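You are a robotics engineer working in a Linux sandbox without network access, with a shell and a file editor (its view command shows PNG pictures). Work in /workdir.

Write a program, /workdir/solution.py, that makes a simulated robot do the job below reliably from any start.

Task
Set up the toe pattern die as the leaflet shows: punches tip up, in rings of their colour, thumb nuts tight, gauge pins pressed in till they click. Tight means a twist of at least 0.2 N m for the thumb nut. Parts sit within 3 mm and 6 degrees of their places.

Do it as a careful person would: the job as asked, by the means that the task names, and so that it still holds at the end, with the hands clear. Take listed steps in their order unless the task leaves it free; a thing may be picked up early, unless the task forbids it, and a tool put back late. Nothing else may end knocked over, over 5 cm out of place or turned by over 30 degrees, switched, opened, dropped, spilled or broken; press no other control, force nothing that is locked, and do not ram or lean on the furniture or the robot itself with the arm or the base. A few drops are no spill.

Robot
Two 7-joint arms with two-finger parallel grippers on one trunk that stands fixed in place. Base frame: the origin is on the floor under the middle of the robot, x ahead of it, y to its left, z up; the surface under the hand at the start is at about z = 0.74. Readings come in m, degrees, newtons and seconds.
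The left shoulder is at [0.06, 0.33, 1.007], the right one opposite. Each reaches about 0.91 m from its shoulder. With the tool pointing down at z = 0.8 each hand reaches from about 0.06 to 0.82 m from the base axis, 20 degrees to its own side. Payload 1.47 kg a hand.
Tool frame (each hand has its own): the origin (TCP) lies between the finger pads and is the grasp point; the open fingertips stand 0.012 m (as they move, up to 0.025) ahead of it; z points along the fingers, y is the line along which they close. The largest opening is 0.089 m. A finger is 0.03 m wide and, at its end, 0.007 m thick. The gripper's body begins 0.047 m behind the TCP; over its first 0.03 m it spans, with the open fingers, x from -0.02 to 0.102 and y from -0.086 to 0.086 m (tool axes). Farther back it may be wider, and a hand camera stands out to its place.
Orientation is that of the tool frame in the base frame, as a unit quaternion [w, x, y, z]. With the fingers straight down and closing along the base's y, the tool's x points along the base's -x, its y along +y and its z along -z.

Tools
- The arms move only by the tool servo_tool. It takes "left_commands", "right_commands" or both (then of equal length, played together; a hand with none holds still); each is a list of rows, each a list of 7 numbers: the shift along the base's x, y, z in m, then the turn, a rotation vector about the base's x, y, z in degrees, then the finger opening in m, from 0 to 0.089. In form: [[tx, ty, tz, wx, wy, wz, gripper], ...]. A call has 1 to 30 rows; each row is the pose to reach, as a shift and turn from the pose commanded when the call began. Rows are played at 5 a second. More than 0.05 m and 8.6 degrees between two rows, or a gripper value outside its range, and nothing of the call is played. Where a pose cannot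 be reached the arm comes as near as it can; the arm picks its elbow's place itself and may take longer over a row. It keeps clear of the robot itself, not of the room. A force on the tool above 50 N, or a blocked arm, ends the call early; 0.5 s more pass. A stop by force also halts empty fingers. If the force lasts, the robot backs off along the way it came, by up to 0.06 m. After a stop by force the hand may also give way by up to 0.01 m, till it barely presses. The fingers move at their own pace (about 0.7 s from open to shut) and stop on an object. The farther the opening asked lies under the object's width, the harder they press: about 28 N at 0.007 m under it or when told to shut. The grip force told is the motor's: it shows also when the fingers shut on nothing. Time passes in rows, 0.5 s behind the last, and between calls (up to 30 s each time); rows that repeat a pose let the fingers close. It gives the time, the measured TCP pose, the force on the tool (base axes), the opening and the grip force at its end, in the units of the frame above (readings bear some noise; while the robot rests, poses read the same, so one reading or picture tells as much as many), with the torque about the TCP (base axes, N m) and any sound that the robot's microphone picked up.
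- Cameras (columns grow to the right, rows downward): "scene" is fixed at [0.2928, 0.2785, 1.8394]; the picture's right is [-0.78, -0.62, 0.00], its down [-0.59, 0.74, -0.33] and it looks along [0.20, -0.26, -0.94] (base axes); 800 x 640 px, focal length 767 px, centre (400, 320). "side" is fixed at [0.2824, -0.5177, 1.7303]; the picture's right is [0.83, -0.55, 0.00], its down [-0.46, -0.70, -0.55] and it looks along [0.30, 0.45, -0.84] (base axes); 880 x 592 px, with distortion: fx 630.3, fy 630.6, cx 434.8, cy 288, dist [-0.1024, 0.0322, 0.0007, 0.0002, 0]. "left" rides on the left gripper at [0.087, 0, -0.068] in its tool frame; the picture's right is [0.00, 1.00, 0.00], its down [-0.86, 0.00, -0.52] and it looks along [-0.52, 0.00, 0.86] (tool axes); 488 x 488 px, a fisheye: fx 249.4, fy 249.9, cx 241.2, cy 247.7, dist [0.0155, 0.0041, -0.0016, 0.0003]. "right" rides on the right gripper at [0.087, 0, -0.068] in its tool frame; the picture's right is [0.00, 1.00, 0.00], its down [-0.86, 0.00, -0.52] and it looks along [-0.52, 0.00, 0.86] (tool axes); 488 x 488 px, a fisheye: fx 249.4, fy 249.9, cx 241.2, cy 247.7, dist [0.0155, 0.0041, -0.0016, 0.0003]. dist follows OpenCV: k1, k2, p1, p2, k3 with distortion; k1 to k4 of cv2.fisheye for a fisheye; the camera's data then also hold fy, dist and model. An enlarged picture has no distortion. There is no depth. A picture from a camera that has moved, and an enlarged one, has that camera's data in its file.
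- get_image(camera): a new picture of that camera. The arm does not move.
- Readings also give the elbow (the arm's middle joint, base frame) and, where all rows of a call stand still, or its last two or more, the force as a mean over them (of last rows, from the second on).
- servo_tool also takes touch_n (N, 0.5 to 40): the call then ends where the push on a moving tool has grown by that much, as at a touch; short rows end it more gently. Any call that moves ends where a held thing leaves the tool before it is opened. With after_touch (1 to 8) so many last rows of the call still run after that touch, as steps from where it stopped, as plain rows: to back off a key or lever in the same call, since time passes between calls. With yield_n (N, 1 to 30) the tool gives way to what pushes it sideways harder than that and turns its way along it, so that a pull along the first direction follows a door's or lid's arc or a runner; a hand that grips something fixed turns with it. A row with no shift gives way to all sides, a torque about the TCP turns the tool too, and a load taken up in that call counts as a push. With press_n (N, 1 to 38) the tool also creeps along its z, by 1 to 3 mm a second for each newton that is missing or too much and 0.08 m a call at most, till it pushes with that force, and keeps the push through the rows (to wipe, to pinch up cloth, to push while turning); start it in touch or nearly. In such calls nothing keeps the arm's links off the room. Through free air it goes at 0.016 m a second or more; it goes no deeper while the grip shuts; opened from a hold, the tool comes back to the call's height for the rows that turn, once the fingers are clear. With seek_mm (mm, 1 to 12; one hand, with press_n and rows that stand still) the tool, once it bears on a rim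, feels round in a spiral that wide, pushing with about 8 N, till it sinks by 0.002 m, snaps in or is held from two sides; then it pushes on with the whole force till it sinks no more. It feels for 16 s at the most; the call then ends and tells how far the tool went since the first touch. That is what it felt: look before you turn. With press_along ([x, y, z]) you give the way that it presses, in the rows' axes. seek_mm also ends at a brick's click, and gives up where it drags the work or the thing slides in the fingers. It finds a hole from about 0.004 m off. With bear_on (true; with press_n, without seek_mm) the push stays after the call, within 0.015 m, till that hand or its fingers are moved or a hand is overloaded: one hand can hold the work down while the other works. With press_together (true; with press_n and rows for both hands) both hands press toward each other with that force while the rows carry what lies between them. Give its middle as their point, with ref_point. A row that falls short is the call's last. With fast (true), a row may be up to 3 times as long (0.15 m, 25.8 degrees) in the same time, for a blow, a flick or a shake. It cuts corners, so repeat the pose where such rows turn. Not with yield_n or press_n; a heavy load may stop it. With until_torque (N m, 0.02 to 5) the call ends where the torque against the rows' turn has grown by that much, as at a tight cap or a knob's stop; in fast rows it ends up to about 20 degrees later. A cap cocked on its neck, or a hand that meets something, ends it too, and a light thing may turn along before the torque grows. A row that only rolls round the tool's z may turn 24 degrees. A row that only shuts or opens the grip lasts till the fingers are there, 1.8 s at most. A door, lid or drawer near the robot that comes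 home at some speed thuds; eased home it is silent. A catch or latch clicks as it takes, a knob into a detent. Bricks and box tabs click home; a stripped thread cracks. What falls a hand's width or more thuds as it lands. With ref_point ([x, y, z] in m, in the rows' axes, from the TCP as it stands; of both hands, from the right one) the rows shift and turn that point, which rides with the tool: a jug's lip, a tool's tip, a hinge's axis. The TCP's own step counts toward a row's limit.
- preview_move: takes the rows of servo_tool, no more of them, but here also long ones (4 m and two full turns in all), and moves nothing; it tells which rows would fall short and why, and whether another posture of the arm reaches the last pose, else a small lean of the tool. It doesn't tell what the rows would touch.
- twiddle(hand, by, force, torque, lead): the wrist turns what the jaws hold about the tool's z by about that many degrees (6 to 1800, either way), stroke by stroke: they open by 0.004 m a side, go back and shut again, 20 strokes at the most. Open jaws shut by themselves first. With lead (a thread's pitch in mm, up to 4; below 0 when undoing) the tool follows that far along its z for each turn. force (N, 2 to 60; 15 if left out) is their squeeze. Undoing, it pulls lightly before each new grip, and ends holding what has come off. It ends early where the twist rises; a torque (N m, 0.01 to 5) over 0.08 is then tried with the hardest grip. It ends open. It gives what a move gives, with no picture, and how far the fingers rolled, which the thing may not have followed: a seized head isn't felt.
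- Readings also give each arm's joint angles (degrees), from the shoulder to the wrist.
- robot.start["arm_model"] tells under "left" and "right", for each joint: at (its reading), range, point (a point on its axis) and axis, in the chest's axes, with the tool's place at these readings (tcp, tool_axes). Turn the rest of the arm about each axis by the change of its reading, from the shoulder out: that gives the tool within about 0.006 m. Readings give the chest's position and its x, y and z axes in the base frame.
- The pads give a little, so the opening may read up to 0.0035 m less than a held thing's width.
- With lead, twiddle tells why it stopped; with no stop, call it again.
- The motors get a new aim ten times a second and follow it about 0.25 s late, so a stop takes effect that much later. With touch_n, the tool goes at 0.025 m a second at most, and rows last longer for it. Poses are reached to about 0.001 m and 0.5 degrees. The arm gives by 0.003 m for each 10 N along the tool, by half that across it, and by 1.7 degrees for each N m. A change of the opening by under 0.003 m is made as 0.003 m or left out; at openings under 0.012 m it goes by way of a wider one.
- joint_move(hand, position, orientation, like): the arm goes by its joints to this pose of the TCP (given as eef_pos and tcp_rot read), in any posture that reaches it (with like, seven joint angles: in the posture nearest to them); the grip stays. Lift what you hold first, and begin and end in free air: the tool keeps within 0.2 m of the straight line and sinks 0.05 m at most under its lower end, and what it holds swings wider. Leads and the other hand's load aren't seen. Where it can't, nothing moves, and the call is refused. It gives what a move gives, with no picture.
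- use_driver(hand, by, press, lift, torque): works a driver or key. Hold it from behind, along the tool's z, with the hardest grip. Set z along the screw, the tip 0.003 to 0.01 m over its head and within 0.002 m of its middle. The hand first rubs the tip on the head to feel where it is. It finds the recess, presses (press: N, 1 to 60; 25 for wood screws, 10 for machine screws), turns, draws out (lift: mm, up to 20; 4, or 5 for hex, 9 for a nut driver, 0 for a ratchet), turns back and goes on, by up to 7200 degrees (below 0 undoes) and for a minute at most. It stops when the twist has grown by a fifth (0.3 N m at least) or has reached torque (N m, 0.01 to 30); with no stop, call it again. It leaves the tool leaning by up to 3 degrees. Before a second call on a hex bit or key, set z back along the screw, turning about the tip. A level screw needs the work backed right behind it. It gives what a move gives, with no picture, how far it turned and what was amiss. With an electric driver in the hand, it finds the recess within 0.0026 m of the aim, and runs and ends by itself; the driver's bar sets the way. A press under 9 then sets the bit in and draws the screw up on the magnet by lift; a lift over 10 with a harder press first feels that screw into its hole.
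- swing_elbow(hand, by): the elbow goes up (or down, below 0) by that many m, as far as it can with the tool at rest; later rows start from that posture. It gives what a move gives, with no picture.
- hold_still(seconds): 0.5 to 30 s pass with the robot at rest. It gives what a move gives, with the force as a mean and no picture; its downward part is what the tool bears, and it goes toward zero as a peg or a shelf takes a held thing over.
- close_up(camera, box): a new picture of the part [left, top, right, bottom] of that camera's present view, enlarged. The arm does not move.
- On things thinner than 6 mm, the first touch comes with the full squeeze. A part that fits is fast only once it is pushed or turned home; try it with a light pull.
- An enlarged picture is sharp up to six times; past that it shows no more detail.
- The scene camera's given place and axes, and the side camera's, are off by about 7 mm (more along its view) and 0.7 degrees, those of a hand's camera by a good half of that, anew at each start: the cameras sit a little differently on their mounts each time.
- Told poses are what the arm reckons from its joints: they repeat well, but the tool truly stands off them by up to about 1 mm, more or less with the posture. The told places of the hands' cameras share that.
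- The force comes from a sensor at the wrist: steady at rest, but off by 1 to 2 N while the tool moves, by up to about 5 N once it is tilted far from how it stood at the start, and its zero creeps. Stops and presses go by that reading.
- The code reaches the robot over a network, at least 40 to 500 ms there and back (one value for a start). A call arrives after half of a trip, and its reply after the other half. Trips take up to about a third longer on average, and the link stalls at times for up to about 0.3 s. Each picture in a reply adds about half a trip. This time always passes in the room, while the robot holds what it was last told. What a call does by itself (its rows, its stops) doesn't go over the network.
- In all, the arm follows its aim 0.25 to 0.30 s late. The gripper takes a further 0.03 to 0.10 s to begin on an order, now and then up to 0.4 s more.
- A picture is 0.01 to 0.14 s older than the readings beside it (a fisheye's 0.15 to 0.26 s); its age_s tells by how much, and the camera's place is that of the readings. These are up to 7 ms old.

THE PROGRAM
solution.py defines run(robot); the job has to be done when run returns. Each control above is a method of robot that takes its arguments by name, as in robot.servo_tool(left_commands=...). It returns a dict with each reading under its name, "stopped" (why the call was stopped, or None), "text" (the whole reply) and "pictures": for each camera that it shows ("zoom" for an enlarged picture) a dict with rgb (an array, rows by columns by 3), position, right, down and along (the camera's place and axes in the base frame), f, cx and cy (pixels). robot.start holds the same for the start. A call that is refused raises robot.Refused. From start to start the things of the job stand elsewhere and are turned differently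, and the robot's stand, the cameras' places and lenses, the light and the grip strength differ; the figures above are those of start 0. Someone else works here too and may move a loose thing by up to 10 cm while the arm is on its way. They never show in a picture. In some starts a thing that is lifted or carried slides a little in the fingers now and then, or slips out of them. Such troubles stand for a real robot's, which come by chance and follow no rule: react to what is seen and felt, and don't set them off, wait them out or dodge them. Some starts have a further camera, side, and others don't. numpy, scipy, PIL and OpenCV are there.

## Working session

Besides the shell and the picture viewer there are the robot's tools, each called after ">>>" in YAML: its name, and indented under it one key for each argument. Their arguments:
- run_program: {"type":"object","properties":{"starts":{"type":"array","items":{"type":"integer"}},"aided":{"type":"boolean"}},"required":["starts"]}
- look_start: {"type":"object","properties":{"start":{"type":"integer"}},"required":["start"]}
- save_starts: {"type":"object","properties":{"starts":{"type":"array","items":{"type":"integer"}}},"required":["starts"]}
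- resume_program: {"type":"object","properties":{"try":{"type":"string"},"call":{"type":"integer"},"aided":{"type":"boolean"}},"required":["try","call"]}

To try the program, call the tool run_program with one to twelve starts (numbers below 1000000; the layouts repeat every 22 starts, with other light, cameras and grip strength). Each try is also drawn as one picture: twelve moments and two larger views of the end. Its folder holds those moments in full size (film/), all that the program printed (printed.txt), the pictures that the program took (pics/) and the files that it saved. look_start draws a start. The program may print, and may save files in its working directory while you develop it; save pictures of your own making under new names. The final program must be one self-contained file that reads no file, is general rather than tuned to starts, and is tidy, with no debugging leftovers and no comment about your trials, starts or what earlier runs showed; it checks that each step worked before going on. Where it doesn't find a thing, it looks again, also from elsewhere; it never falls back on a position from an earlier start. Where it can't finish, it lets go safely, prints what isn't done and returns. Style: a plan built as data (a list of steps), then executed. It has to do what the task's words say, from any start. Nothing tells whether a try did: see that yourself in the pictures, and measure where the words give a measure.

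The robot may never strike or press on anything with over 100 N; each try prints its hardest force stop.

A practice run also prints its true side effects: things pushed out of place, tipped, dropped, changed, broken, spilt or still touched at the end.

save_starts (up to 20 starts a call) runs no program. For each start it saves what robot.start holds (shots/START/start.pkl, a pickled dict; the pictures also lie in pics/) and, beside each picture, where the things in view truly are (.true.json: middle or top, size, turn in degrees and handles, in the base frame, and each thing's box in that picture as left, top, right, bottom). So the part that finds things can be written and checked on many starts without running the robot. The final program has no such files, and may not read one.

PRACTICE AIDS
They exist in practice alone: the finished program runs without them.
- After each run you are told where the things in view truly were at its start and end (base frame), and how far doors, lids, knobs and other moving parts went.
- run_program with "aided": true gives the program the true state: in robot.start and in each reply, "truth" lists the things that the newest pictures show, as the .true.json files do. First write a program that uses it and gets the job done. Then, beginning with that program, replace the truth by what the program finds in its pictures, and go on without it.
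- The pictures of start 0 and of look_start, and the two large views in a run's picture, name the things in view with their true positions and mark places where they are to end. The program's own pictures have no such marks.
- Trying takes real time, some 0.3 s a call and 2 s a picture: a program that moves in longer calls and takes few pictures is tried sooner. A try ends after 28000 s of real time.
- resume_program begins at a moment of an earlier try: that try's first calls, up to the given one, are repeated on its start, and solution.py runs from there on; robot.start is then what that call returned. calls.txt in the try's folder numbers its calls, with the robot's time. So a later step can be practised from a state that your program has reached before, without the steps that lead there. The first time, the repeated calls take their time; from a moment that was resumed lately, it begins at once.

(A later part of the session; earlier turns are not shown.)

View /workdir/tmp/a.png

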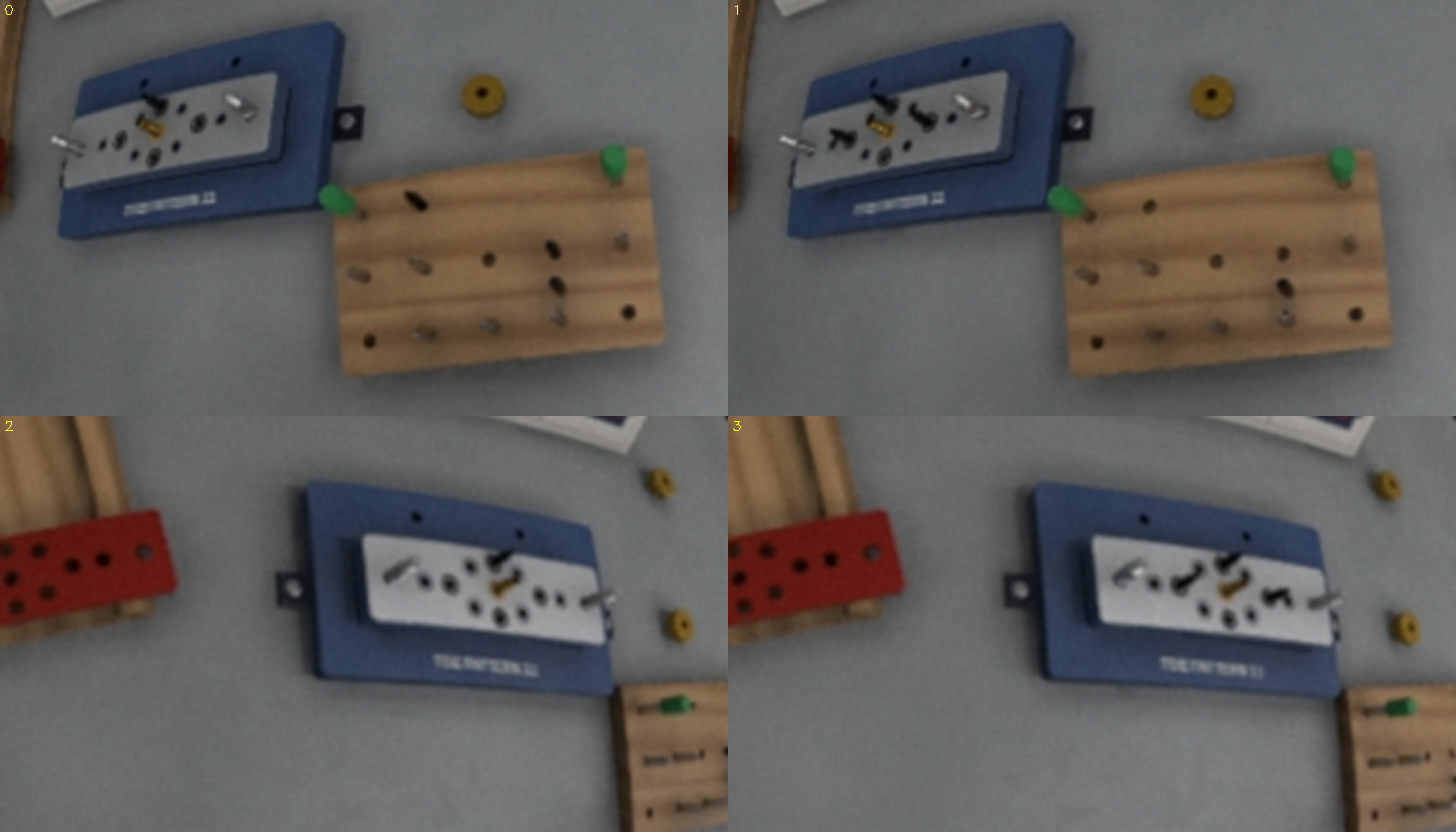

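```bash
cd /workdir; sed -n 1150,1186p runs/020_start32/log.txt | grep -v "aim err" | cut -c1-480; grep -B7 -m1 "left arm fell short" runs/020_start35/log.txt | cut -c1-400; grep -B7 -m1 "fell short" runs/020_start39/log.txt | cut -c1-400
```

```text
    f0412_359_small_punch sup 0.71/128 at [668.19, -16.93, 805.52] yaw 89.51 d [-0.11, -0.25, -1.71, -0.85, 0.38, 0.0]
  #413 close_up {'camera': 'right', 'box': [170, 30, 308, 306]}
    f0413_360_punch_holder sup 0.82/328 at [667.84, 39.82, 765.04] yaw -0.58 d [-0.3, -0.4, 1.04, 0.02, -0.01, -0.22]
  -- let_down target [667.27, -17.18, 765.02] drop 0.0 att [89.3, 0.3, 1.0] hold [-0.26, 0.31, 50.17, 177.49, -23.55, 0.71]
  #414 t751 servo r 4  p[670.6, -14.1, 850.9] g7.9 F[-0.7, 0.7, 14.9] j[22, 52, 8, 58, -6, 69, -59] ey-0.22 
>> Setback: the right arm fell short of its aim
  #415 t752 servo l 3  p[489.7, 310.3, 1040.0] g88.9 F[-1.7, 1.0, -0.1] j[-11, -31, 13, 144, 10, 36, -4] ey0.30 
  #416 t755 servo r 7  p[667.6, -17.0, 882.0] g7.9 F[0.4, 0.2, -0.9] j[22, 51, 9, 55, -6, 74, -59] ey-0.22 
  #417 t756 servo r 1  p[667.7, -17.4, 897.5] g7.9 F[0.3, 0.2, -1.0] j[22, 50, 9, 53, -6, 76, -59] ey-0.22 
  #418 t760 servo r 16  p[588.0, -199.4, 833.8] g7.9 F[0.2, 0.1, -0.8] j[19, 23, -6, 109, 5, 47, -2] ey-0.28 
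  #419 close_up {'camera': 'right', 'box': [183, 222, 295, 367]}
    f0419_361_small_punch sup 0.65/139 at [581.52, -198.09, 783.54] yaw 12.86 d [-5.89, 2.02, -0.11, 1.29, 7.92, -0.0]
  #420 close_up {'camera': 'right', 'box': [187, 79, 458, 284]}
    f0420_362_block sup 0.99/135 at [644.21, -266.09, 740.59] yaw 12.73 d [-0.47, 1.55, 0.59, -0.07, -0.04, -0.33]
  -- let_down target [587.56, -196.86, 745.46] drop 0.0 att [12.7, 8.3, -0.4] hold [-6.14, -1.71, 50.29, -176.65, 23.33, -12.67]
  #421 t762 servo r 5  p[587.4, -198.8, 812.9] g7.9 F[0.2, -0.1, -0.7] j[21, 21, -7, 119, 3, 31, -1] ey-0.28 
  #422 t764 servo r 8 {'touch_n': 6} p[588.1, -198.4, 803.7] g7.9 F[0.0, -0.4, -0.9] j[21, 22, -7, 119, 3, 29, -1] ey-0.28 ["stopped in row 7 (right hand): the force on the tool changed by as much as was asked; the commanded pose now lies on the row's line, as far along as the tool got"]
  #423 t773 servo r 10 {'press_n': 8, 'press_along': [0, 0, -1], 'seek_mm': 3} p[588.0, -196.5, 782.1] g7.9 F[-1.4, 0.0, 1.4] j[21, 25, -7, 120, 3, 25, 0] ey-0.27 ['the right tool went since the first touch: [-0.0004, 0.0017, -0.0213]', 'stops so far: 1, the hardest at 50 N', 'stopped in row 10 (right hand): the force on the tool passed its limit at 50 N (the readings are from after the stop); the commanded pose is now the measured one']
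  #424 t775 servo r 3  p[587.8, -196.6, 782.3] g12.8 F[0.3, -0.2, -0.3] j[22, 25, -7, 120, 3, 25, 0] ey-0.27 ['stops so far: 2, the hardest at 50 N', 'stopped in row 1 (right hand): the force on the tool passed its limit at 50 N (the readings are from after the stop); the commanded pose is now the measured one']
>> Setback: the right arm was stopped: stopped in row 1 (right hand): the force on the tool passed its limit at 50 N (the readings are from after the stop); the commanded pose is now the measured one
  #425 t776 servo l 3  p[490.0, 310.2, 1039.9] g88.9 F[-1.9, 1.1, -0.3] j[-11, -31, 13, 144, 10, 36, -4] ey0.30 ['stops so far: 3, the hardest at 50 N', 'stopped in row 2 (right hand): the force on the tool passed its limit at 50 N (the readings are from after the stop); the commanded pose is now the measured one']
>> Setback: the left arm was stopped: stopped in row 2 (right hand): the force on the tool passed its limit at 50 N (the readings are from after the stop); the commanded pose is now the measured one
  #426 t778 servo l 3  p[489.9, 310.2, 1039.9] g88.9 F[-1.8, 1.1, -0.2] j[-11, -31, 13, 144, 10, 36, -4] ey0.30 ['stops so far: 4, the hardest at 50 N', 'stopped in row 3 (right hand): the force on the tool passed its limit at 50 N (the readings are from after the stop); the commanded pose is now the measured one']
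>> Setback: the left arm was stopped: stopped in row 3 (right hand): the force on the tool passed its limit at 50 N (the readings are from after the stop); the commanded pose is now the measured one
  #427 t779 servo l 3  p[489.7, 310.2, 1039.9] g88.9 F[-1.5, 1.0, -0.3] j[-11, -31, 13, 144, 10, 36, -4] ey0.30 ['stops so far: 5, the hardest at 50 N', 'stopped in row 2 (right hand): the force on the tool passed its limit at 50 N (the readings are from after the stop); the commanded pose is now the measured one']
>> Setback: the left arm was stopped: stopped in row 2 (right hand): the force on the tool passed its limit at 50 N (the readings are from after the stop); the commanded pose is now the measured one
  #428 t780 servo l 3  p[490.0, 310.3, 1039.9] g88.9 F[-1.8, 1.1, -0.6] j[-11, -31, 13, 144, 10, 36, -4] ey0.30 ['stops so far: 5, the hardest at 50 N']
  #429 t782 servo r 3  p[587.0, -196.4, 783.4] g17.6 F[-0.1, -0.3, -0.8] j[22, 24, -7, 120, 3, 25, 0] ey-0.27 ['stops so far: 5, the hardest at 50 N']
  #430 t784 servo r 7  p[587.0, -196.7, 827.6] g18.0 F[0.0, -0.3, -0.9] j[22, 19, -8, 119, 1, 31, 1] ey-0.28 ['stops so far: 5, the hardest at 50 N']
  #431 t785 servo l 3  p[490.1, 310.2, 1039.9] g88.9 F[-1.8, 1.2, -0.5] j[-11, -31, 13, 144, 10, 36, -4] ey0.30 ['stops so far: 5, the hardest at 50 N']
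  #432 t787 servo r 3  p[586.7, -196.8, 827.6] g22.9 F[-0.2, -0.3, -1.0] j[22, 19, -8, 119, 1, 31, 1] ey-0.28 ['stops so far: 5, the hardest at 50 N']
  #285 close_up {'camera': 'left', 'box': [178, 228, 298, 381]}
    f0285_245_small_punch sup 0.65/131 at [617.61, 147.24, 807.73] yaw 89.11 d [0.07, 0.39, 0.28, 0.1, -0.13, 0.0]
  #286 close_up {'camera': 'left', 'box': [174, 170, 301, 382]}
    f0286_246_punch_holder sup 0.89/122 at [616.99, 89.23, 764.57] yaw -180.00 d [0.47, 1.21, 0.57, -0.19, 0.04, 0.42]
  -- let_down target [616.99, 146.23, 764.75] drop 0.0 att [89.8, 0.0, -0.1] hold [-0.43, -0.38, 48.17, -166.18, 69.14, 0.28]
  #287 t510 servo l 5  p[619.6, 143.3, 846.8] g8.0 F[-1.6, -0.4, 16.6] j[-3, 32, 25, 97, -16, 53, 118] ey0.32 
      aim err [0.0, 0.0, 0.0, 0.0, 0.0, 0.0]
>> Setback: the left arm fell short of its aim
  #320 t630 servo l 3  p[489.5, 258.4, 1040.1] g88.7 F[-0.7, -0.2, 0.3] j[-1, -29, 11, 143, 1, 36, 9] ey0.32 
  #321 t632 servo r 7  p[708.2, 40.5, 862.5] g8.1 F[0.0, 0.3, 0.5] j[30, 85, -2, -1, 0, 86, 13] ey-0.18 
      aim err [0.0, 0.0, 0.0, 0.0, 0.0, 0.0]
  #322 t634 servo r 2  p[706.1, 38.5, 897.5] g8.1 F[-0.1, 0.0, 0.2] j[30, 80, -2, 1, 0, 87, 13] ey-0.18 
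      aim err [0.5, -0.5, 0.5, 0.0, 0.0, -0.0]
  #323 t635 servo r 16  p[704.6, 25.4, 896.7] g8.1 F[0.1, 0.2, 0.6] j[29, 83, -2, -3, 0, 90, 13] ey-0.19 ['right hand out of reach, approached as far as the arm can: row 2 (row 2: joint 4 at its end (1 is at the shoulder); short by 0.015 m and 0.0 degrees)']
      aim err [0.0, 0.0, 0.0, 0.0, 0.0, 0.0]
>> Setback: the right arm fell short of its aim
```

```bash
cd /workdir && cat build.sh && wc -l src/*.py && cat src/p1_geometry.py src/p2_vision.py
```

```text
#!/bin/bash
# usage: build.sh [extra dev files...]
cd /workdir; for f in src/p[1-9]_*.py "$@"; do cat $f; done > solution.py; python3 -m pyflakes solution.py 2>/dev/null; python3 -c "import ast;ast.parse(open('solution.py').read())"
   57 src/base0.py
    1 src/cfg.py
   78 src/dev.py
   62 src/devrun.py
  246 src/p1_geometry.py
  281 src/p2_vision.py
  234 src/p3_arm.py
  181 src/p4_bench.py
  146 src/p5_planner.py
  327 src/p6_job.py
   13 src/p7_main.py
   11 src/probe1.py
 1637 total
"""Sets up the toe pattern die as its leaflet shows.

Lengths are in millimetres and angles in degrees; poses are 4 x 4 matrices in the base frame.
Every thing has its origin in the middle of its underside, with z up.
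"""
from collections import namedtuple
from functools import lru_cache
from itertools import product

import cv2
import numpy as np
from scipy.optimize import least_squares
from scipy.spatial.transform import Rotation


# ---------------------------------------------------------------- poses

def rigid(rotation, position):
    pose = np.eye(4)
    pose[:3, :3], pose[:3, 3] = rotation, position
    return pose


def at(x=0.0, y=0.0, z=0.0, yaw=0.0):
    c, s = np.cos(np.radians(yaw)), np.sin(np.radians(yaw))
    return rigid([[c, -s, 0], [s, c, 0], [0, 0, 1]], (x, y, z))


def motion(step):
    """The pose made of a shift step[:3] and a rotation vector step[3:]."""
    return rigid(cv2.Rodrigues(np.radians(np.asarray(step[3:], float)))[0], step[:3])


def inverse(pose):
    return rigid(pose[:3, :3].T, -pose[:3, :3].T @ pose[:3, 3])


def apply(pose, points):
    return np.asarray(points, float) @ pose[:3, :3].T + pose[:3, 3]


def shifted(pose, shift):
    return rigid(pose[:3, :3], pose[:3, 3] + shift)


def raised(pose, height):
    return shifted(pose, (0, 0, height))


def yaw_of(pose):
    return np.degrees(np.arctan2(pose[..., 1, 0], pose[..., 0, 0]))


def tilt_of(pose):
    return np.degrees(np.arccos(np.clip(pose[..., 2, 2], -1, 1)))


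def wrapped(angle):
    return (angle + 180) % 360 - 180


def apart(a, b):
    """The level distance between two poses."""
    return np.hypot(*(a[:2, 3] - b[:2, 3]))


def tool_pose(position, heading, lean=0.0, roll=0.0):
    """Heading is the bearing of the hand's camera; lean swings the fingers toward that side."""
    return at(*position, heading) @ motion((0, 0, 0, 0, -lean, 0)) @ motion((0, 0, 0, 180 + roll, 0, 0))


def attitude_of(tool):
    """Heading, lean and roll of a tool pose."""
    return Rotation.from_matrix(tool[:3, :3] * (1, -1, -1)).as_euler("ZYX", degrees=True) * (1, -1, 1)


# ---------------------------------------------------------------- shapes

def circle(x, y, z, radius, count=24):
    """Points and tangents of a level circle."""
    angle = (np.arange(count) + 0.5) * 2 * np.pi / count
    out = np.column_stack([np.cos(angle), np.sin(angle), np.zeros(count)])
    return (x, y, z) + radius * out, np.cross((0, 0, 1), out)


def line(start, end, count):
    along = np.subtract(end, start, dtype=float)
    return np.linspace(start, end, count), np.tile(along / np.linalg.norm(along), (count, 1))


def joined(curves):
    return np.vstack([c[0] for c in curves]), np.vstack([c[1] for c in curves])


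def box_distance(points, low, high):
    outside = np.maximum(low - points, points - high)
    return np.linalg.norm(np.maximum(outside, 0), axis=-1) + np.minimum(outside.max(-1), 0)


class Slab:
    """A flat box, long along its y, with circles (x, y, radius) on its top. Dim sides merge with its shadow."""

    def __init__(self, width, length, height, circles=(), dim_sides=False):
        self.width, self.length, self.height, self.circles = width, length, height, circles
        self.dim_sides = dim_sides
        self.low = np.array([-width / 2, -length / 2, 0])
        self.high = np.array([width / 2, length / 2, height])

    def outline(self, eye):
        """Points and tangents of the edges that show from eye."""
        curves = [circle(x, y, self.height, radius, 16) for x, y, radius in self.circles]
        for axis, side in product((0, 1), (-1, 1)):
            ends = np.zeros((2, 3))
            ends[:, axis] = side * self.high[axis]
            ends[:, 1 - axis] = 8 - self.high[1 - axis], self.high[1 - axis] - 8
            ends[:, 2] = 0 if side * eye[axis] > self.high[axis] and not self.dim_sides else self.height
            curves.append(line(*ends, 20 + int(self.high[1 - axis] / 5)))
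        return joined(curves)

    def distance(self, points):
        return box_distance(points, self.low, self.high)


class Turned:
    """A round thing with a profile of corners (z, radius) from its foot up, and circles (z, radius) on its ends."""

    def __init__(self, profile, circles):
        self.height, self.radius = np.max(profile, axis=0)
        self.corners, self.circles = np.array([(0, 0), *profile, (self.height, 0)], float), circles
        self.sides = np.diff(self.corners, axis=0)
        self.width = 2 * self.radius
        self.low = np.array([-self.radius, -self.radius, 0])
        self.high = np.array([self.radius, self.radius, self.height])

    def outline(self, eye):
        """Points and tangents of the edges that show from eye."""
        away = max(np.hypot(eye[0], eye[1]), 1e-6)
        toward = np.array([eye[0], eye[1], 0]) / away
        across = np.cross((0, 0, 1), toward)
        curves = [circle(0, 0, z, radius, 32) for z, radius in self.circles
                  if (eye[2] > self.height if z else eye[2] < 0)]
        for (z, radius), below, above in zip(self.corners[1:], self.sides, self.sides[1:]):
            points, tangents = circle(0, 0, z, radius, 32)
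            out = away * (points @ toward) / radius - radius
            facing = [rise * out > flare * (eye[2] - z) for rise, flare in (below, above)]
            curves.append((points[facing[0] != facing[1]], tangents[facing[0] != facing[1]]))
            rise, flare = above
            k = (radius + (eye[2] - z) * flare / rise) / away if rise > 1.5 else 1
            for side in (-1, 1) if abs(k) < 1 else ():
                out = k * toward + side * np.sqrt(1 - k * k) * across
                curves.append(line(radius * out + (0, 0, z), (radius + flare) * out + (0, 0, z + rise), 3 + int(rise / 2)))
        points, tangents = joined(curves)
        way = eye - points
        way /= np.linalg.norm(way, axis=1, keepdims=True)
        shown = self.distance(points[:, None] + np.arange(1, 25)[:, None] * way[:, None]).min(1) > -0.4
        return points[shown], tangents[shown]

    def distance(self, points):
        away, z = np.hypot(points[..., 0], points[..., 1]), points[..., 2]
        offsets = np.stack([z, away], -1)[..., None, :] - self.corners[:-1]
        along = np.clip((offsets * self.sides).sum(-1) / (self.sides ** 2).sum(-1), 0, 1)
        distance = np.linalg.norm(offsets - along[..., None] * self.sides, axis=-1).min(-1)
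        return np.where(away < np.interp(z, *self.corners.T), -distance, distance)


class Stand:
    """The leaflet on its tent-shaped stand; the origin is the middle of its front foot."""

    low, high = np.array([0, -210, 0]), np.array([290, 210, 262])

    def outline(self, _):
        corners = [(0, -210, 0), (0, 210, 0), (145, 210, 262), (145, -210, 262)]
        return joined([line(corners[k - 1], corners[k], 50) for k in range(4)])

    def distance(self, points):
        x, y, z = points.T
        return np.maximum(0.875 * (abs(x - 145) - 145) + 0.484 * z, abs(y) - 210)


def punch_shape(tip):
    return Turned([(0, 3.3), (0.8, 4), (33, 4), (38, tip), (40, tip)], [(40, tip), (40, tip - 0.45)])


# ---------------------------------------------------------------- the parts and the plan

TABLE = 740.0
PITCH = 1.25
TIGHT = 0.35
STUDS = [(0, 82), (0, -82)]
GAUGE_HOLES = [(55, 45), (55, -45)]
RINGS = {"large punch": [(0, 0)],
         "medium punch": [(19, 0), (-19, 0), (0, 38), (0, -38)],
         "small punch": [(0, 57), (0, -57), (14, 20), (14, -20), (-14, 20), (-14, -20)]}
PATTERN = [place for places in RINGS.values() for place in places]
SLOTS = list(product((-40, 0, 40), (-80, -40, 0, 40, 80)))
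SLOT_FLOOR = 5.0
STUD_LINE = at(-7.5, 0, 20)

SHAPES = {
    "die": Slab(135, 250, 20, [(x - 7.5, y, 4.1) for x, y in GAUGE_HOLES]),
    "stud": Turned([(0, 5), (43, 5), (43, 4), (56, 4), (57, 3)], [(57, 3)]),
    "lug": Slab(28, 26, 12),
    "rack": Slab(240, 170, 6.5),
    "rail": Slab(240, 14, 20),
    "block": Slab(120, 200, 18, dim_sides=True),
    "leaflet": Stand(),
    "backing plate": Slab(56, 196, 4, [(x, y, 5.5) for x, y in STUDS]),
    "punch holder": Slab(56, 196, 18, [(x, y, 5.5) for x, y in STUDS]
                         + [(x, y, radius) for x, y in PATTERN for radius in (4.3, 7.35)]),
    "stripper plate": Slab(56, 196, 6, [(x, y, 5.5) for x, y in STUDS] + [(x, y, 4.8) for x, y in PATTERN]),
    "large punch": punch_shape(3.42),
    "medium punch": punch_shape(2.45),
    "small punch": punch_shape(1.5),
    "spring": Turned([(0, 10.5), (16, 10.5)], [(16, 10.5), (16, 5.6), (0, 10.5), (0, 5.6)]),
    "thumb nut": Turned([(0, 9), (7.8, 9), (7.8, 14.3), (15.8, 14.3), (18, 13.7)],
                        [(18, 13.7), (18, 4.3), (0, 9), (0, 4.3)]),
    "gauge pin": Turned([(0, 3.7), (0.4, 4), (39.5, 4), (39.5, 7), (61, 7), (63, 5.5)], [(63, 5.5)]),
}
PLATES = {"stripper plate": "red", "backing plate": "dark", "punch holder": "light"}
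STANDING_IN_BLOCK = (*RINGS, "gauge pin")
LYING_LOOSE = ("spring", "thumb nut")

# bite: how far below its top the fingertips take a part; guide: the thing that its place is measured from;
# the heights of its foot over the die: seat at the end, rest when let down, drop at most when let go,
# mouth where it starts to go in; push: the force with which it is pushed in before it is let go.
Handling = namedtuple("Handling", "bite guide seat rest drop mouth push", defaults=[0])
HANDLING = {
    "backing plate": Handling(8, "die", 0, 0, 9, 57),
    "punch holder": Handling(15, "die", 4, 4, 10, 57),
    **{kind: Handling(17, "punch holder", 4, 4, 15, 22) for kind in RINGS},
    "spring": Handling(12, "die", 22, 22, 38, 57),
    "stripper plate": Handling(11, "die", 38, 38, 40, 57),
    "thumb nut": Handling(11, "die", 44, 52, 52, 57),
    "gauge pin": Handling(18, "die", -12.5, -12.5, -2.5, 0, push=19),
}

Step = namedtuple("Step", "kind place finish", defaults=[None])
PLAN = [
    Step("backing plate", (0, 0)),
    Step("punch holder", (0, 0)),
    *[Step(kind, place) for kind, places in RINGS.items() for place in places],
    *[Step("spring", place) for place in STUDS],
    Step("stripper plate", (0, 0)),
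    *[Step("thumb nut", place, "screw_tight") for place in STUDS],
    *[Step("gauge pin", place, "press_home") for place in GAUGE_HOLES],
]

# ---------------------------------------------------------------- the hand's shape

def finger_length(gap):
    """How far the fingertips stand ahead of the TCP."""
    return np.interp(gap, (0, 8, 20, 40, 56, 70, 89), (24.4, 25.1, 25.5, 24.2, 22.2, 18.8, 12.4))


def hand_boxes(gap):
    """The gripper as boxes (low corner, high corner) in the tool frame; the last three are its camera and wrist."""
    tip, inner = finger_length(gap), gap / 2
    finger = [((-12, inner, tip - 3), (12, inner + 7, tip)),
              ((-15, inner, tip - 38), (15, inner + 7, tip - 3)),
              ((-6, inner + 7, tip - 38), (6, inner + 11, tip - 9)),
              ((-16, inner, tip - 52), (16, inner + 18, tip - 38)),
              ((-19, inner / 2, -77), (19, min(inner + 42, 86), tip - 52))]
    mirrored = [((a[0], -b[1], a[2]), (b[0], -a[1], b[2])) for a, b in finger]
    rest = [((-21, -55, -77), (21, 55, -47)), ((-39, -55, -160), (39, 55, -77)),
            ((70, -17, -88), (104, 17, -50)), ((30, -10, -150), (100, 10, -88)),
            ((-48, -48, -300), (48, 48, -160))]
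    return np.array(finger + mirrored + rest, float)


def box_points(low, high, spacing):
    """Points spread over a box's faces."""
    axes = [np.linspace(a, b, 2 + int((b - a) / spacing)) for a, b in zip(low, high)]
    grid = np.stack(np.meshgrid(*axes), -1).reshape(-1, 3)
    return grid[((grid == low) | (grid == high)).any(1)]


# ---------------------------------------------------------------- pictures

class View:
    """A picture with its camera. Screens are boxes (pose, low, high) that hide what lies behind them."""

    def __init__(self, picture, correction=np.eye(4), screens=()):
        self.picture, self.screens = picture, list(screens)
        self.rgb = picture["rgb"].astype(np.float32)
        u, _, v = np.linalg.svd(np.column_stack([picture[axis] for axis in ("right", "down", "along")]))
        self.told = rigid(u @ v, 1000 * np.asarray(picture["position"]))
        self.pose = self.told @ correction
        self.size = np.array(self.rgb.shape[1::-1])

    def pixels(self, local):
        """Array coordinates of points given in the camera's frame."""
        lens = self.picture
        x, y, z = np.moveaxis(local, -1, 0)
        if lens.get("model") == "fisheye":
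            r = np.hypot(x, y) + 1e-9
            angle = np.arctan2(r, z)
            scale = angle * np.polyval([*lens["dist"][::-1], 1], angle ** 2) / r
            u, v = x * scale, y * scale
        else:
            u, v = x / np.maximum(z, 1), y / np.maximum(z, 1)
            if "dist" in lens:
                k1, k2, p1, p2, k3 = lens["dist"]
                r2 = np.minimum(u * u + v * v, 1.5)
                scale = np.polyval([k3, k2, k1, 1], r2)
                u, v = (u * scale + 2 * p1 * u * v + p2 * (r2 + 2 * u * u),
                        v * scale + 2 * p2 * u * v + p1 * (r2 + 2 * v * v))
        return np.stack([u * lens["f"] + lens["cx"], v * lens.get("fy", lens["f"]) + lens["cy"]], -1) - 0.5

    def project(self, points):
        return self.pixels(apply(inverse(self.pose), points))

    def pixel_size(self, point):
        return np.linalg.norm(point - self.pose[:3, 3]) / self.picture["f"]

    def sees(self, points):
        pixels = self.project(points)
        seen = ((pixels > 3) & (pixels < self.size - 4)).all(-1)
        if self.picture.get("model") == "fisheye":
            seen &= np.linalg.norm(pixels - self.size / 2, axis=-1) < self.size.min() / 2
        for pose, low, high in self.screens:
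            eye = apply(inverse(pose), self.pose[:3, 3])
            way = apply(inverse(pose), points) - eye + 1e-9
            a, b = (low - eye) / way, (high - eye) / way
            enter, leave = np.minimum(a, b).max(-1), np.maximum(a, b).min(-1)
            seen &= ~((enter < leave) & (enter > 0) & (enter < 0.995))
        return seen

    def colours(self, points):
        return sample(self.rgb, self.project(points))

    def trace(self, points, tangents):
        """Where a curve lies in the picture, and its normals there."""
        pixels = self.project(points)
        along = self.project(points + 0.05 * tangents) - pixels
        along /= np.linalg.norm(along, axis=1, keepdims=True) + 1e-12
        return pixels, along[:, ::-1] * (-1, 1)

    def edges(self, pixels, normals, reach):
        """The offset of the strongest edge within reach along each normal; NaN where there is none."""
        steps = np.arange(-reach - 2.5, reach + 2.75, 0.5)
        across = pixels[:, None] + steps[:, None] * normals[:, None]
        sideways = (normals[:, ::-1] * (-1, 1))[:, None]
        profile = sum(sample(self.rgb, across + k * sideways) for k in (-1, 0, 1)) / 3
        slope = np.linalg.norm(cv2.filter2D(profile, -1, np.array([[-1, -3, -4, 0, 4, 3, 1]]) / 13), axis=-1)
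        row, peak = np.arange(len(pixels)), slope[:, 5:-5].argmax(1) + 5
        a, b, c = (slope[row, peak + k] for k in (-1, 0, 1))
        offset = steps[peak] + 0.25 * (a - c) / np.minimum(a - 2 * b + c, -1e-6)
        return np.where((b >= a) & (b >= c) & (b > 2.5), offset, np.nan)


def sample(image, pixels):
    flat = np.asarray(pixels, np.float32).reshape(-1, 2)
    grid = np.pad(flat, ((0, -len(flat) % 1024), (0, 0))).reshape(-1, 1024, 2)
    values = cv2.remap(image, grid, None, cv2.INTER_LINEAR, borderMode=cv2.BORDER_REPLICATE)
    return values.reshape(-1, *image.shape[2:])[:len(flat)].reshape(*pixels.shape[:-1], *image.shape[2:])


def shown_outline(view, shape, pose):
    """The part of a shape's outline that the view shows, in the shape's own frame."""
    points, tangents = shape.outline(apply(inverse(pose), view.pose[:3, 3]))
    seen = view.sees(apply(pose, points))
    return points[seen], tangents[seen]


def nudged(shape, pose, step):
    """The pose of a shape moved by a step (as in motion) that turns about the middle of its top."""
    return pose @ at(z=shape.high[2]) @ motion(step) @ at(z=-shape.high[2])


def snap(view, shape, pose, spans):
    """Of a grid of steps within spans, the one that best lays the outline on edges, and its spacing in pixels."""
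    points, tangents = shown_outline(view, shape, pose)
    if len(points) < 12:
        return np.zeros(6), 0.0
    top, pixel = pose @ at(z=shape.high[2]), view.pixel_size(pose[:3, 3])
    points, tangents = (a[::1 + len(a) // 200] for a in (points - (0, 0, shape.high[2]), tangents))
    lever = np.radians(np.linalg.norm(points, axis=1).max())
    extent = np.array(spans, float) * (1, 1, 1, lever, lever, lever)
    spacing = 1.5 * pixel
    while np.prod(2 * np.ceil(extent / spacing) + 1) > 5000:
        spacing *= 1.15
    grid = np.array(list(product(*(np.linspace(-span, span, 2 * int(n) + 1)
                                   for span, n in zip(spans, np.ceil(extent / spacing))))))
    turns = Rotation.from_rotvec(grid[:, 3:], degrees=True).as_matrix()
    pixels = view.project(apply(top, points @ turns.transpose(0, 2, 1) + grid[:, None, :3]))
    _, normals = view.trace(apply(top, points), tangents @ pose[:3, :3].T)
    blur = max(1.0, 0.5 * spacing / pixel)
    smooth = cv2.GaussianBlur(np.sqrt(view.rgb + 8), None, blur)
    slope = np.linalg.norm(sample(smooth, pixels + blur * normals) - sample(smooth, pixels - blur * normals), axis=-1)
    score = (slope / (slope + 0.8)).mean(1)
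    return grid[score.argmax()], spacing / pixel


Fit = namedtuple("Fit", "pose support shown")


def fit(view, shape, guess, doubts, *searches):
    """The pose near guess that lays the shape's outline on the view's edges.

    Doubts are the likely errors of guess, and each search the spans within which the shape is first sought,
    both as steps. Support is the share of the outline in sight that lies on an edge, shown the count of its points.
    """
    step, spacing = np.zeros(6), 2.0
    for spans in searches:
        change, spacing = snap(view, shape, nudged(shape, guess, step), spans)
        step = step + change
    stiffness = (np.array(doubts, float) + 1e-3) ** -2
    pixel = view.pixel_size(guess[:3, 3])
    for reach in (max(3.0, 1.5 * spacing), max(2.0, 0.7 * spacing), 2.0, 1.5):
        pose = nudged(shape, guess, step)
        points, tangents = shown_outline(view, shape, pose)
        if len(points) < 12:
            return Fit(guess, 0.0, len(points))
        pixels, normals = view.trace(apply(pose, points), tangents @ pose[:3, :3].T)
        miss = np.nan_to_num(view.edges(pixels, normals, reach), nan=1e3)
        slopes = np.column_stack([((view.project(apply(nudged(shape, guess, step + 0.01 * unit), points)) - pixels)
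                                   * normals).sum(1) / 0.01 for unit in np.eye(6)])
        noise = len(points) * (0.04 ** 2 + (0.012 / pixel) ** 2)
        change = np.zeros(6)
        for _ in range(10):
            weight = 1 / (1 + ((miss - slopes @ change) / max(0.35, reach / 5)) ** 2) / noise
            change = np.linalg.solve(slopes.T * weight @ slopes + np.diag(stiffness),
                                     slopes.T * weight @ miss - stiffness * step)
        step = step + change
    return Fit(nudged(shape, guess, step), (abs(miss - slopes @ change) < 0.6 + 0.08 / pixel).mean(), len(points))


def calibration(views, shape, guess):
    """How a hand's camera sits off its told place, and the pose of a slab on the bench that its views show.

    Also gives how many of the views bear them out.
    """
    corners = [(x, y, shape.height) for x in (-60, 60) for y in (-115, 0, 115)]
    likely = np.array([5, 5, 9, 0.6, 0.6, 0.6, 20, 20, 0.05, 0.1, 0.1, 1])

    def misses(steps):
        points = apply(guess @ motion(steps[6:]), corners)
        return np.concatenate([(view.pixels(apply(inverse(view.told @ motion(steps[:6])), points)) - seen).ravel()
                               * 2 * support ** 6 for view, seen, support in sightings] + [steps / likely])

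    steps = np.zeros(12)
    for span in (18, 6):
        sightings = []
        for view in views:
            view.pose = view.told @ motion(steps[:6])
            found = fit(view, shape, guess @ motion(steps[6:]), (10, 10, 5, 1, 1, 2),
                        (span, span, 0, 0, 0, 2), (span / 2, span / 2, span, 0, 0, 0))
            sightings.append((view, view.project(apply(found.pose, corners)), found.support))
        steps = least_squares(misses, steps).x
    return motion(steps[:6]), guess @ motion(steps[6:]), sum(support > 0.8 for _, _, support in sightings)


# ---------------------------------------------------------------- finding things on the bench

CELL = 2.0
BENCH = np.stack(np.meshgrid(np.arange(250, 1050, CELL), np.arange(-750, 700, CELL), indexing="ij"), -1)


def ramp(value, low, high):
    return np.clip((value - low) / (high - low), 0, 1)


def hues(rgb):
    """How much each colour, given relative to the bench's grey, looks like each material."""
    r, g, b = np.moveaxis(rgb, -1, 0)
    total = r + g + b + 0.15
    warm, red, yellow = (r - b) / total, (r - g) / total, (np.minimum(r, g) - b) / total
    plain = 1 - ramp(rgb.max(-1) - rgb.min(-1), 0.15, 0.3)
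    return {"blue": ramp(-warm, 0.08, 0.16) * ramp(total, 0.9, 1.3),
            "red": ramp(red, 0.2, 0.3) * (1 - ramp(yellow, 0.08, 0.14)),
            "wood": ramp(warm, 0.06, 0.12) * (1 - ramp(red, 0.2, 0.3)) * (1 - ramp(yellow, 0.16, 0.22)),
            "yellow": ramp(yellow, 0.13, 0.2) * ramp(red, -0.05, 0.0),
            "green": ramp(-red, 0.1, 0.2) * ramp(g - b, 0.0, 0.1),
            "dark": (1 - ramp(total, 1.6, 2.4)) * plain,
            "light": ramp(total, 1.5, 4.5) * plain}


class TopView:
    """Whole pictures laid together onto the level plane at height z."""

    def __init__(self, views, z):
        points = np.dstack([BENCH, np.full(BENCH.shape[:2], z)])
        layers, weights = [], []
        for view in views:
            seen = view.sees(points[::2, ::2]).repeat(2, 0).repeat(2, 1)[:len(points), :points.shape[1]]
            rgb = view.colours(points)
            middle = seen & (BENCH[..., 0] < 750) & (abs(BENCH[..., 1]) < 500)
            layers.append(hues(rgb / (np.median(rgb[middle], axis=0) + 1) if middle.any() else rgb))
            weights.append(seen * (500 / np.linalg.norm(points - view.pose[:3, 3], axis=-1)) ** 6)
        total = sum(weights)
        self.hue = {name: sum(layer[name] * weight for layer, weight in zip(layers, weights)) / (total + 1e-9)
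                    for name in layers[0]}
        self.hue["light"][total == 0] = 0.5

    def slabs(self, shape, hue, z, allowed):
        """The likeliest poses for a slab of that hue whose middle lies in the allowed cells."""
        half = int((np.hypot(shape.width, shape.length) / 2 + 12) / CELL)
        cells = np.dstack([*np.mgrid[-half:half + 1, -half:half + 1] * CELL, np.zeros((2 * half + 1,) * 2)])
        yaws, scores = range(-90, 90, 5), []
        for yaw in yaws:
            local = apply(at(yaw=-yaw), cells)
            out = (abs(local[..., :2]) - shape.high[:2]).max(-1)
            holes = np.zeros(out.shape, bool)
            for x, y, radius in shape.circles:
                holes |= np.hypot(local[..., 0] - x, local[..., 1] - y) < min(radius, 5.5)
            face, around = (out < 0) & ~holes, (out > 2) & (out < 12)
            kernel = face / face.sum() - around / around.sum()
            if hue == "light":
                kernel = 0.5 * kernel + 2 * (face / face.sum() - holes / holes.sum())
            scores.append(cv2.filter2D(self.hue[hue].astype(np.float32), -1, kernel.astype(np.float32)))
        score, turn = np.max(scores, 0) * allowed, np.argmax(scores, 0)
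        poses = []
        while len(poses) < 3 and score.max() > 0.25:
            cell = np.unravel_index(score.argmax(), score.shape)
            poses.append(at(*BENCH[cell], z, yaws[turn[cell]]))
            score[np.linalg.norm(BENCH - BENCH[cell], axis=-1) < 30] = 0
        return poses

    def spots(self, hue, allowed):
        """The middles (x, y) of the small patches of that hue, the largest first."""
        mask = cv2.morphologyEx((self.hue[hue] > 0.4).astype(np.uint8), cv2.MORPH_CLOSE, np.ones((3, 3)))
        _, _, stats, middles = cv2.connectedComponentsWithStats(mask)
        found = [(area, BENCH[int(row + 0.5), int(column + 0.5)])
                 for (_, _, width, height, area), (column, row) in zip(stats[1:], middles[1:])
                 if area * CELL ** 2 > 60 and max(width, height) * CELL < 75 and allowed[int(row), int(column)]]
        return [place for _, place in sorted(found, key=lambda item: -item[0])]
```

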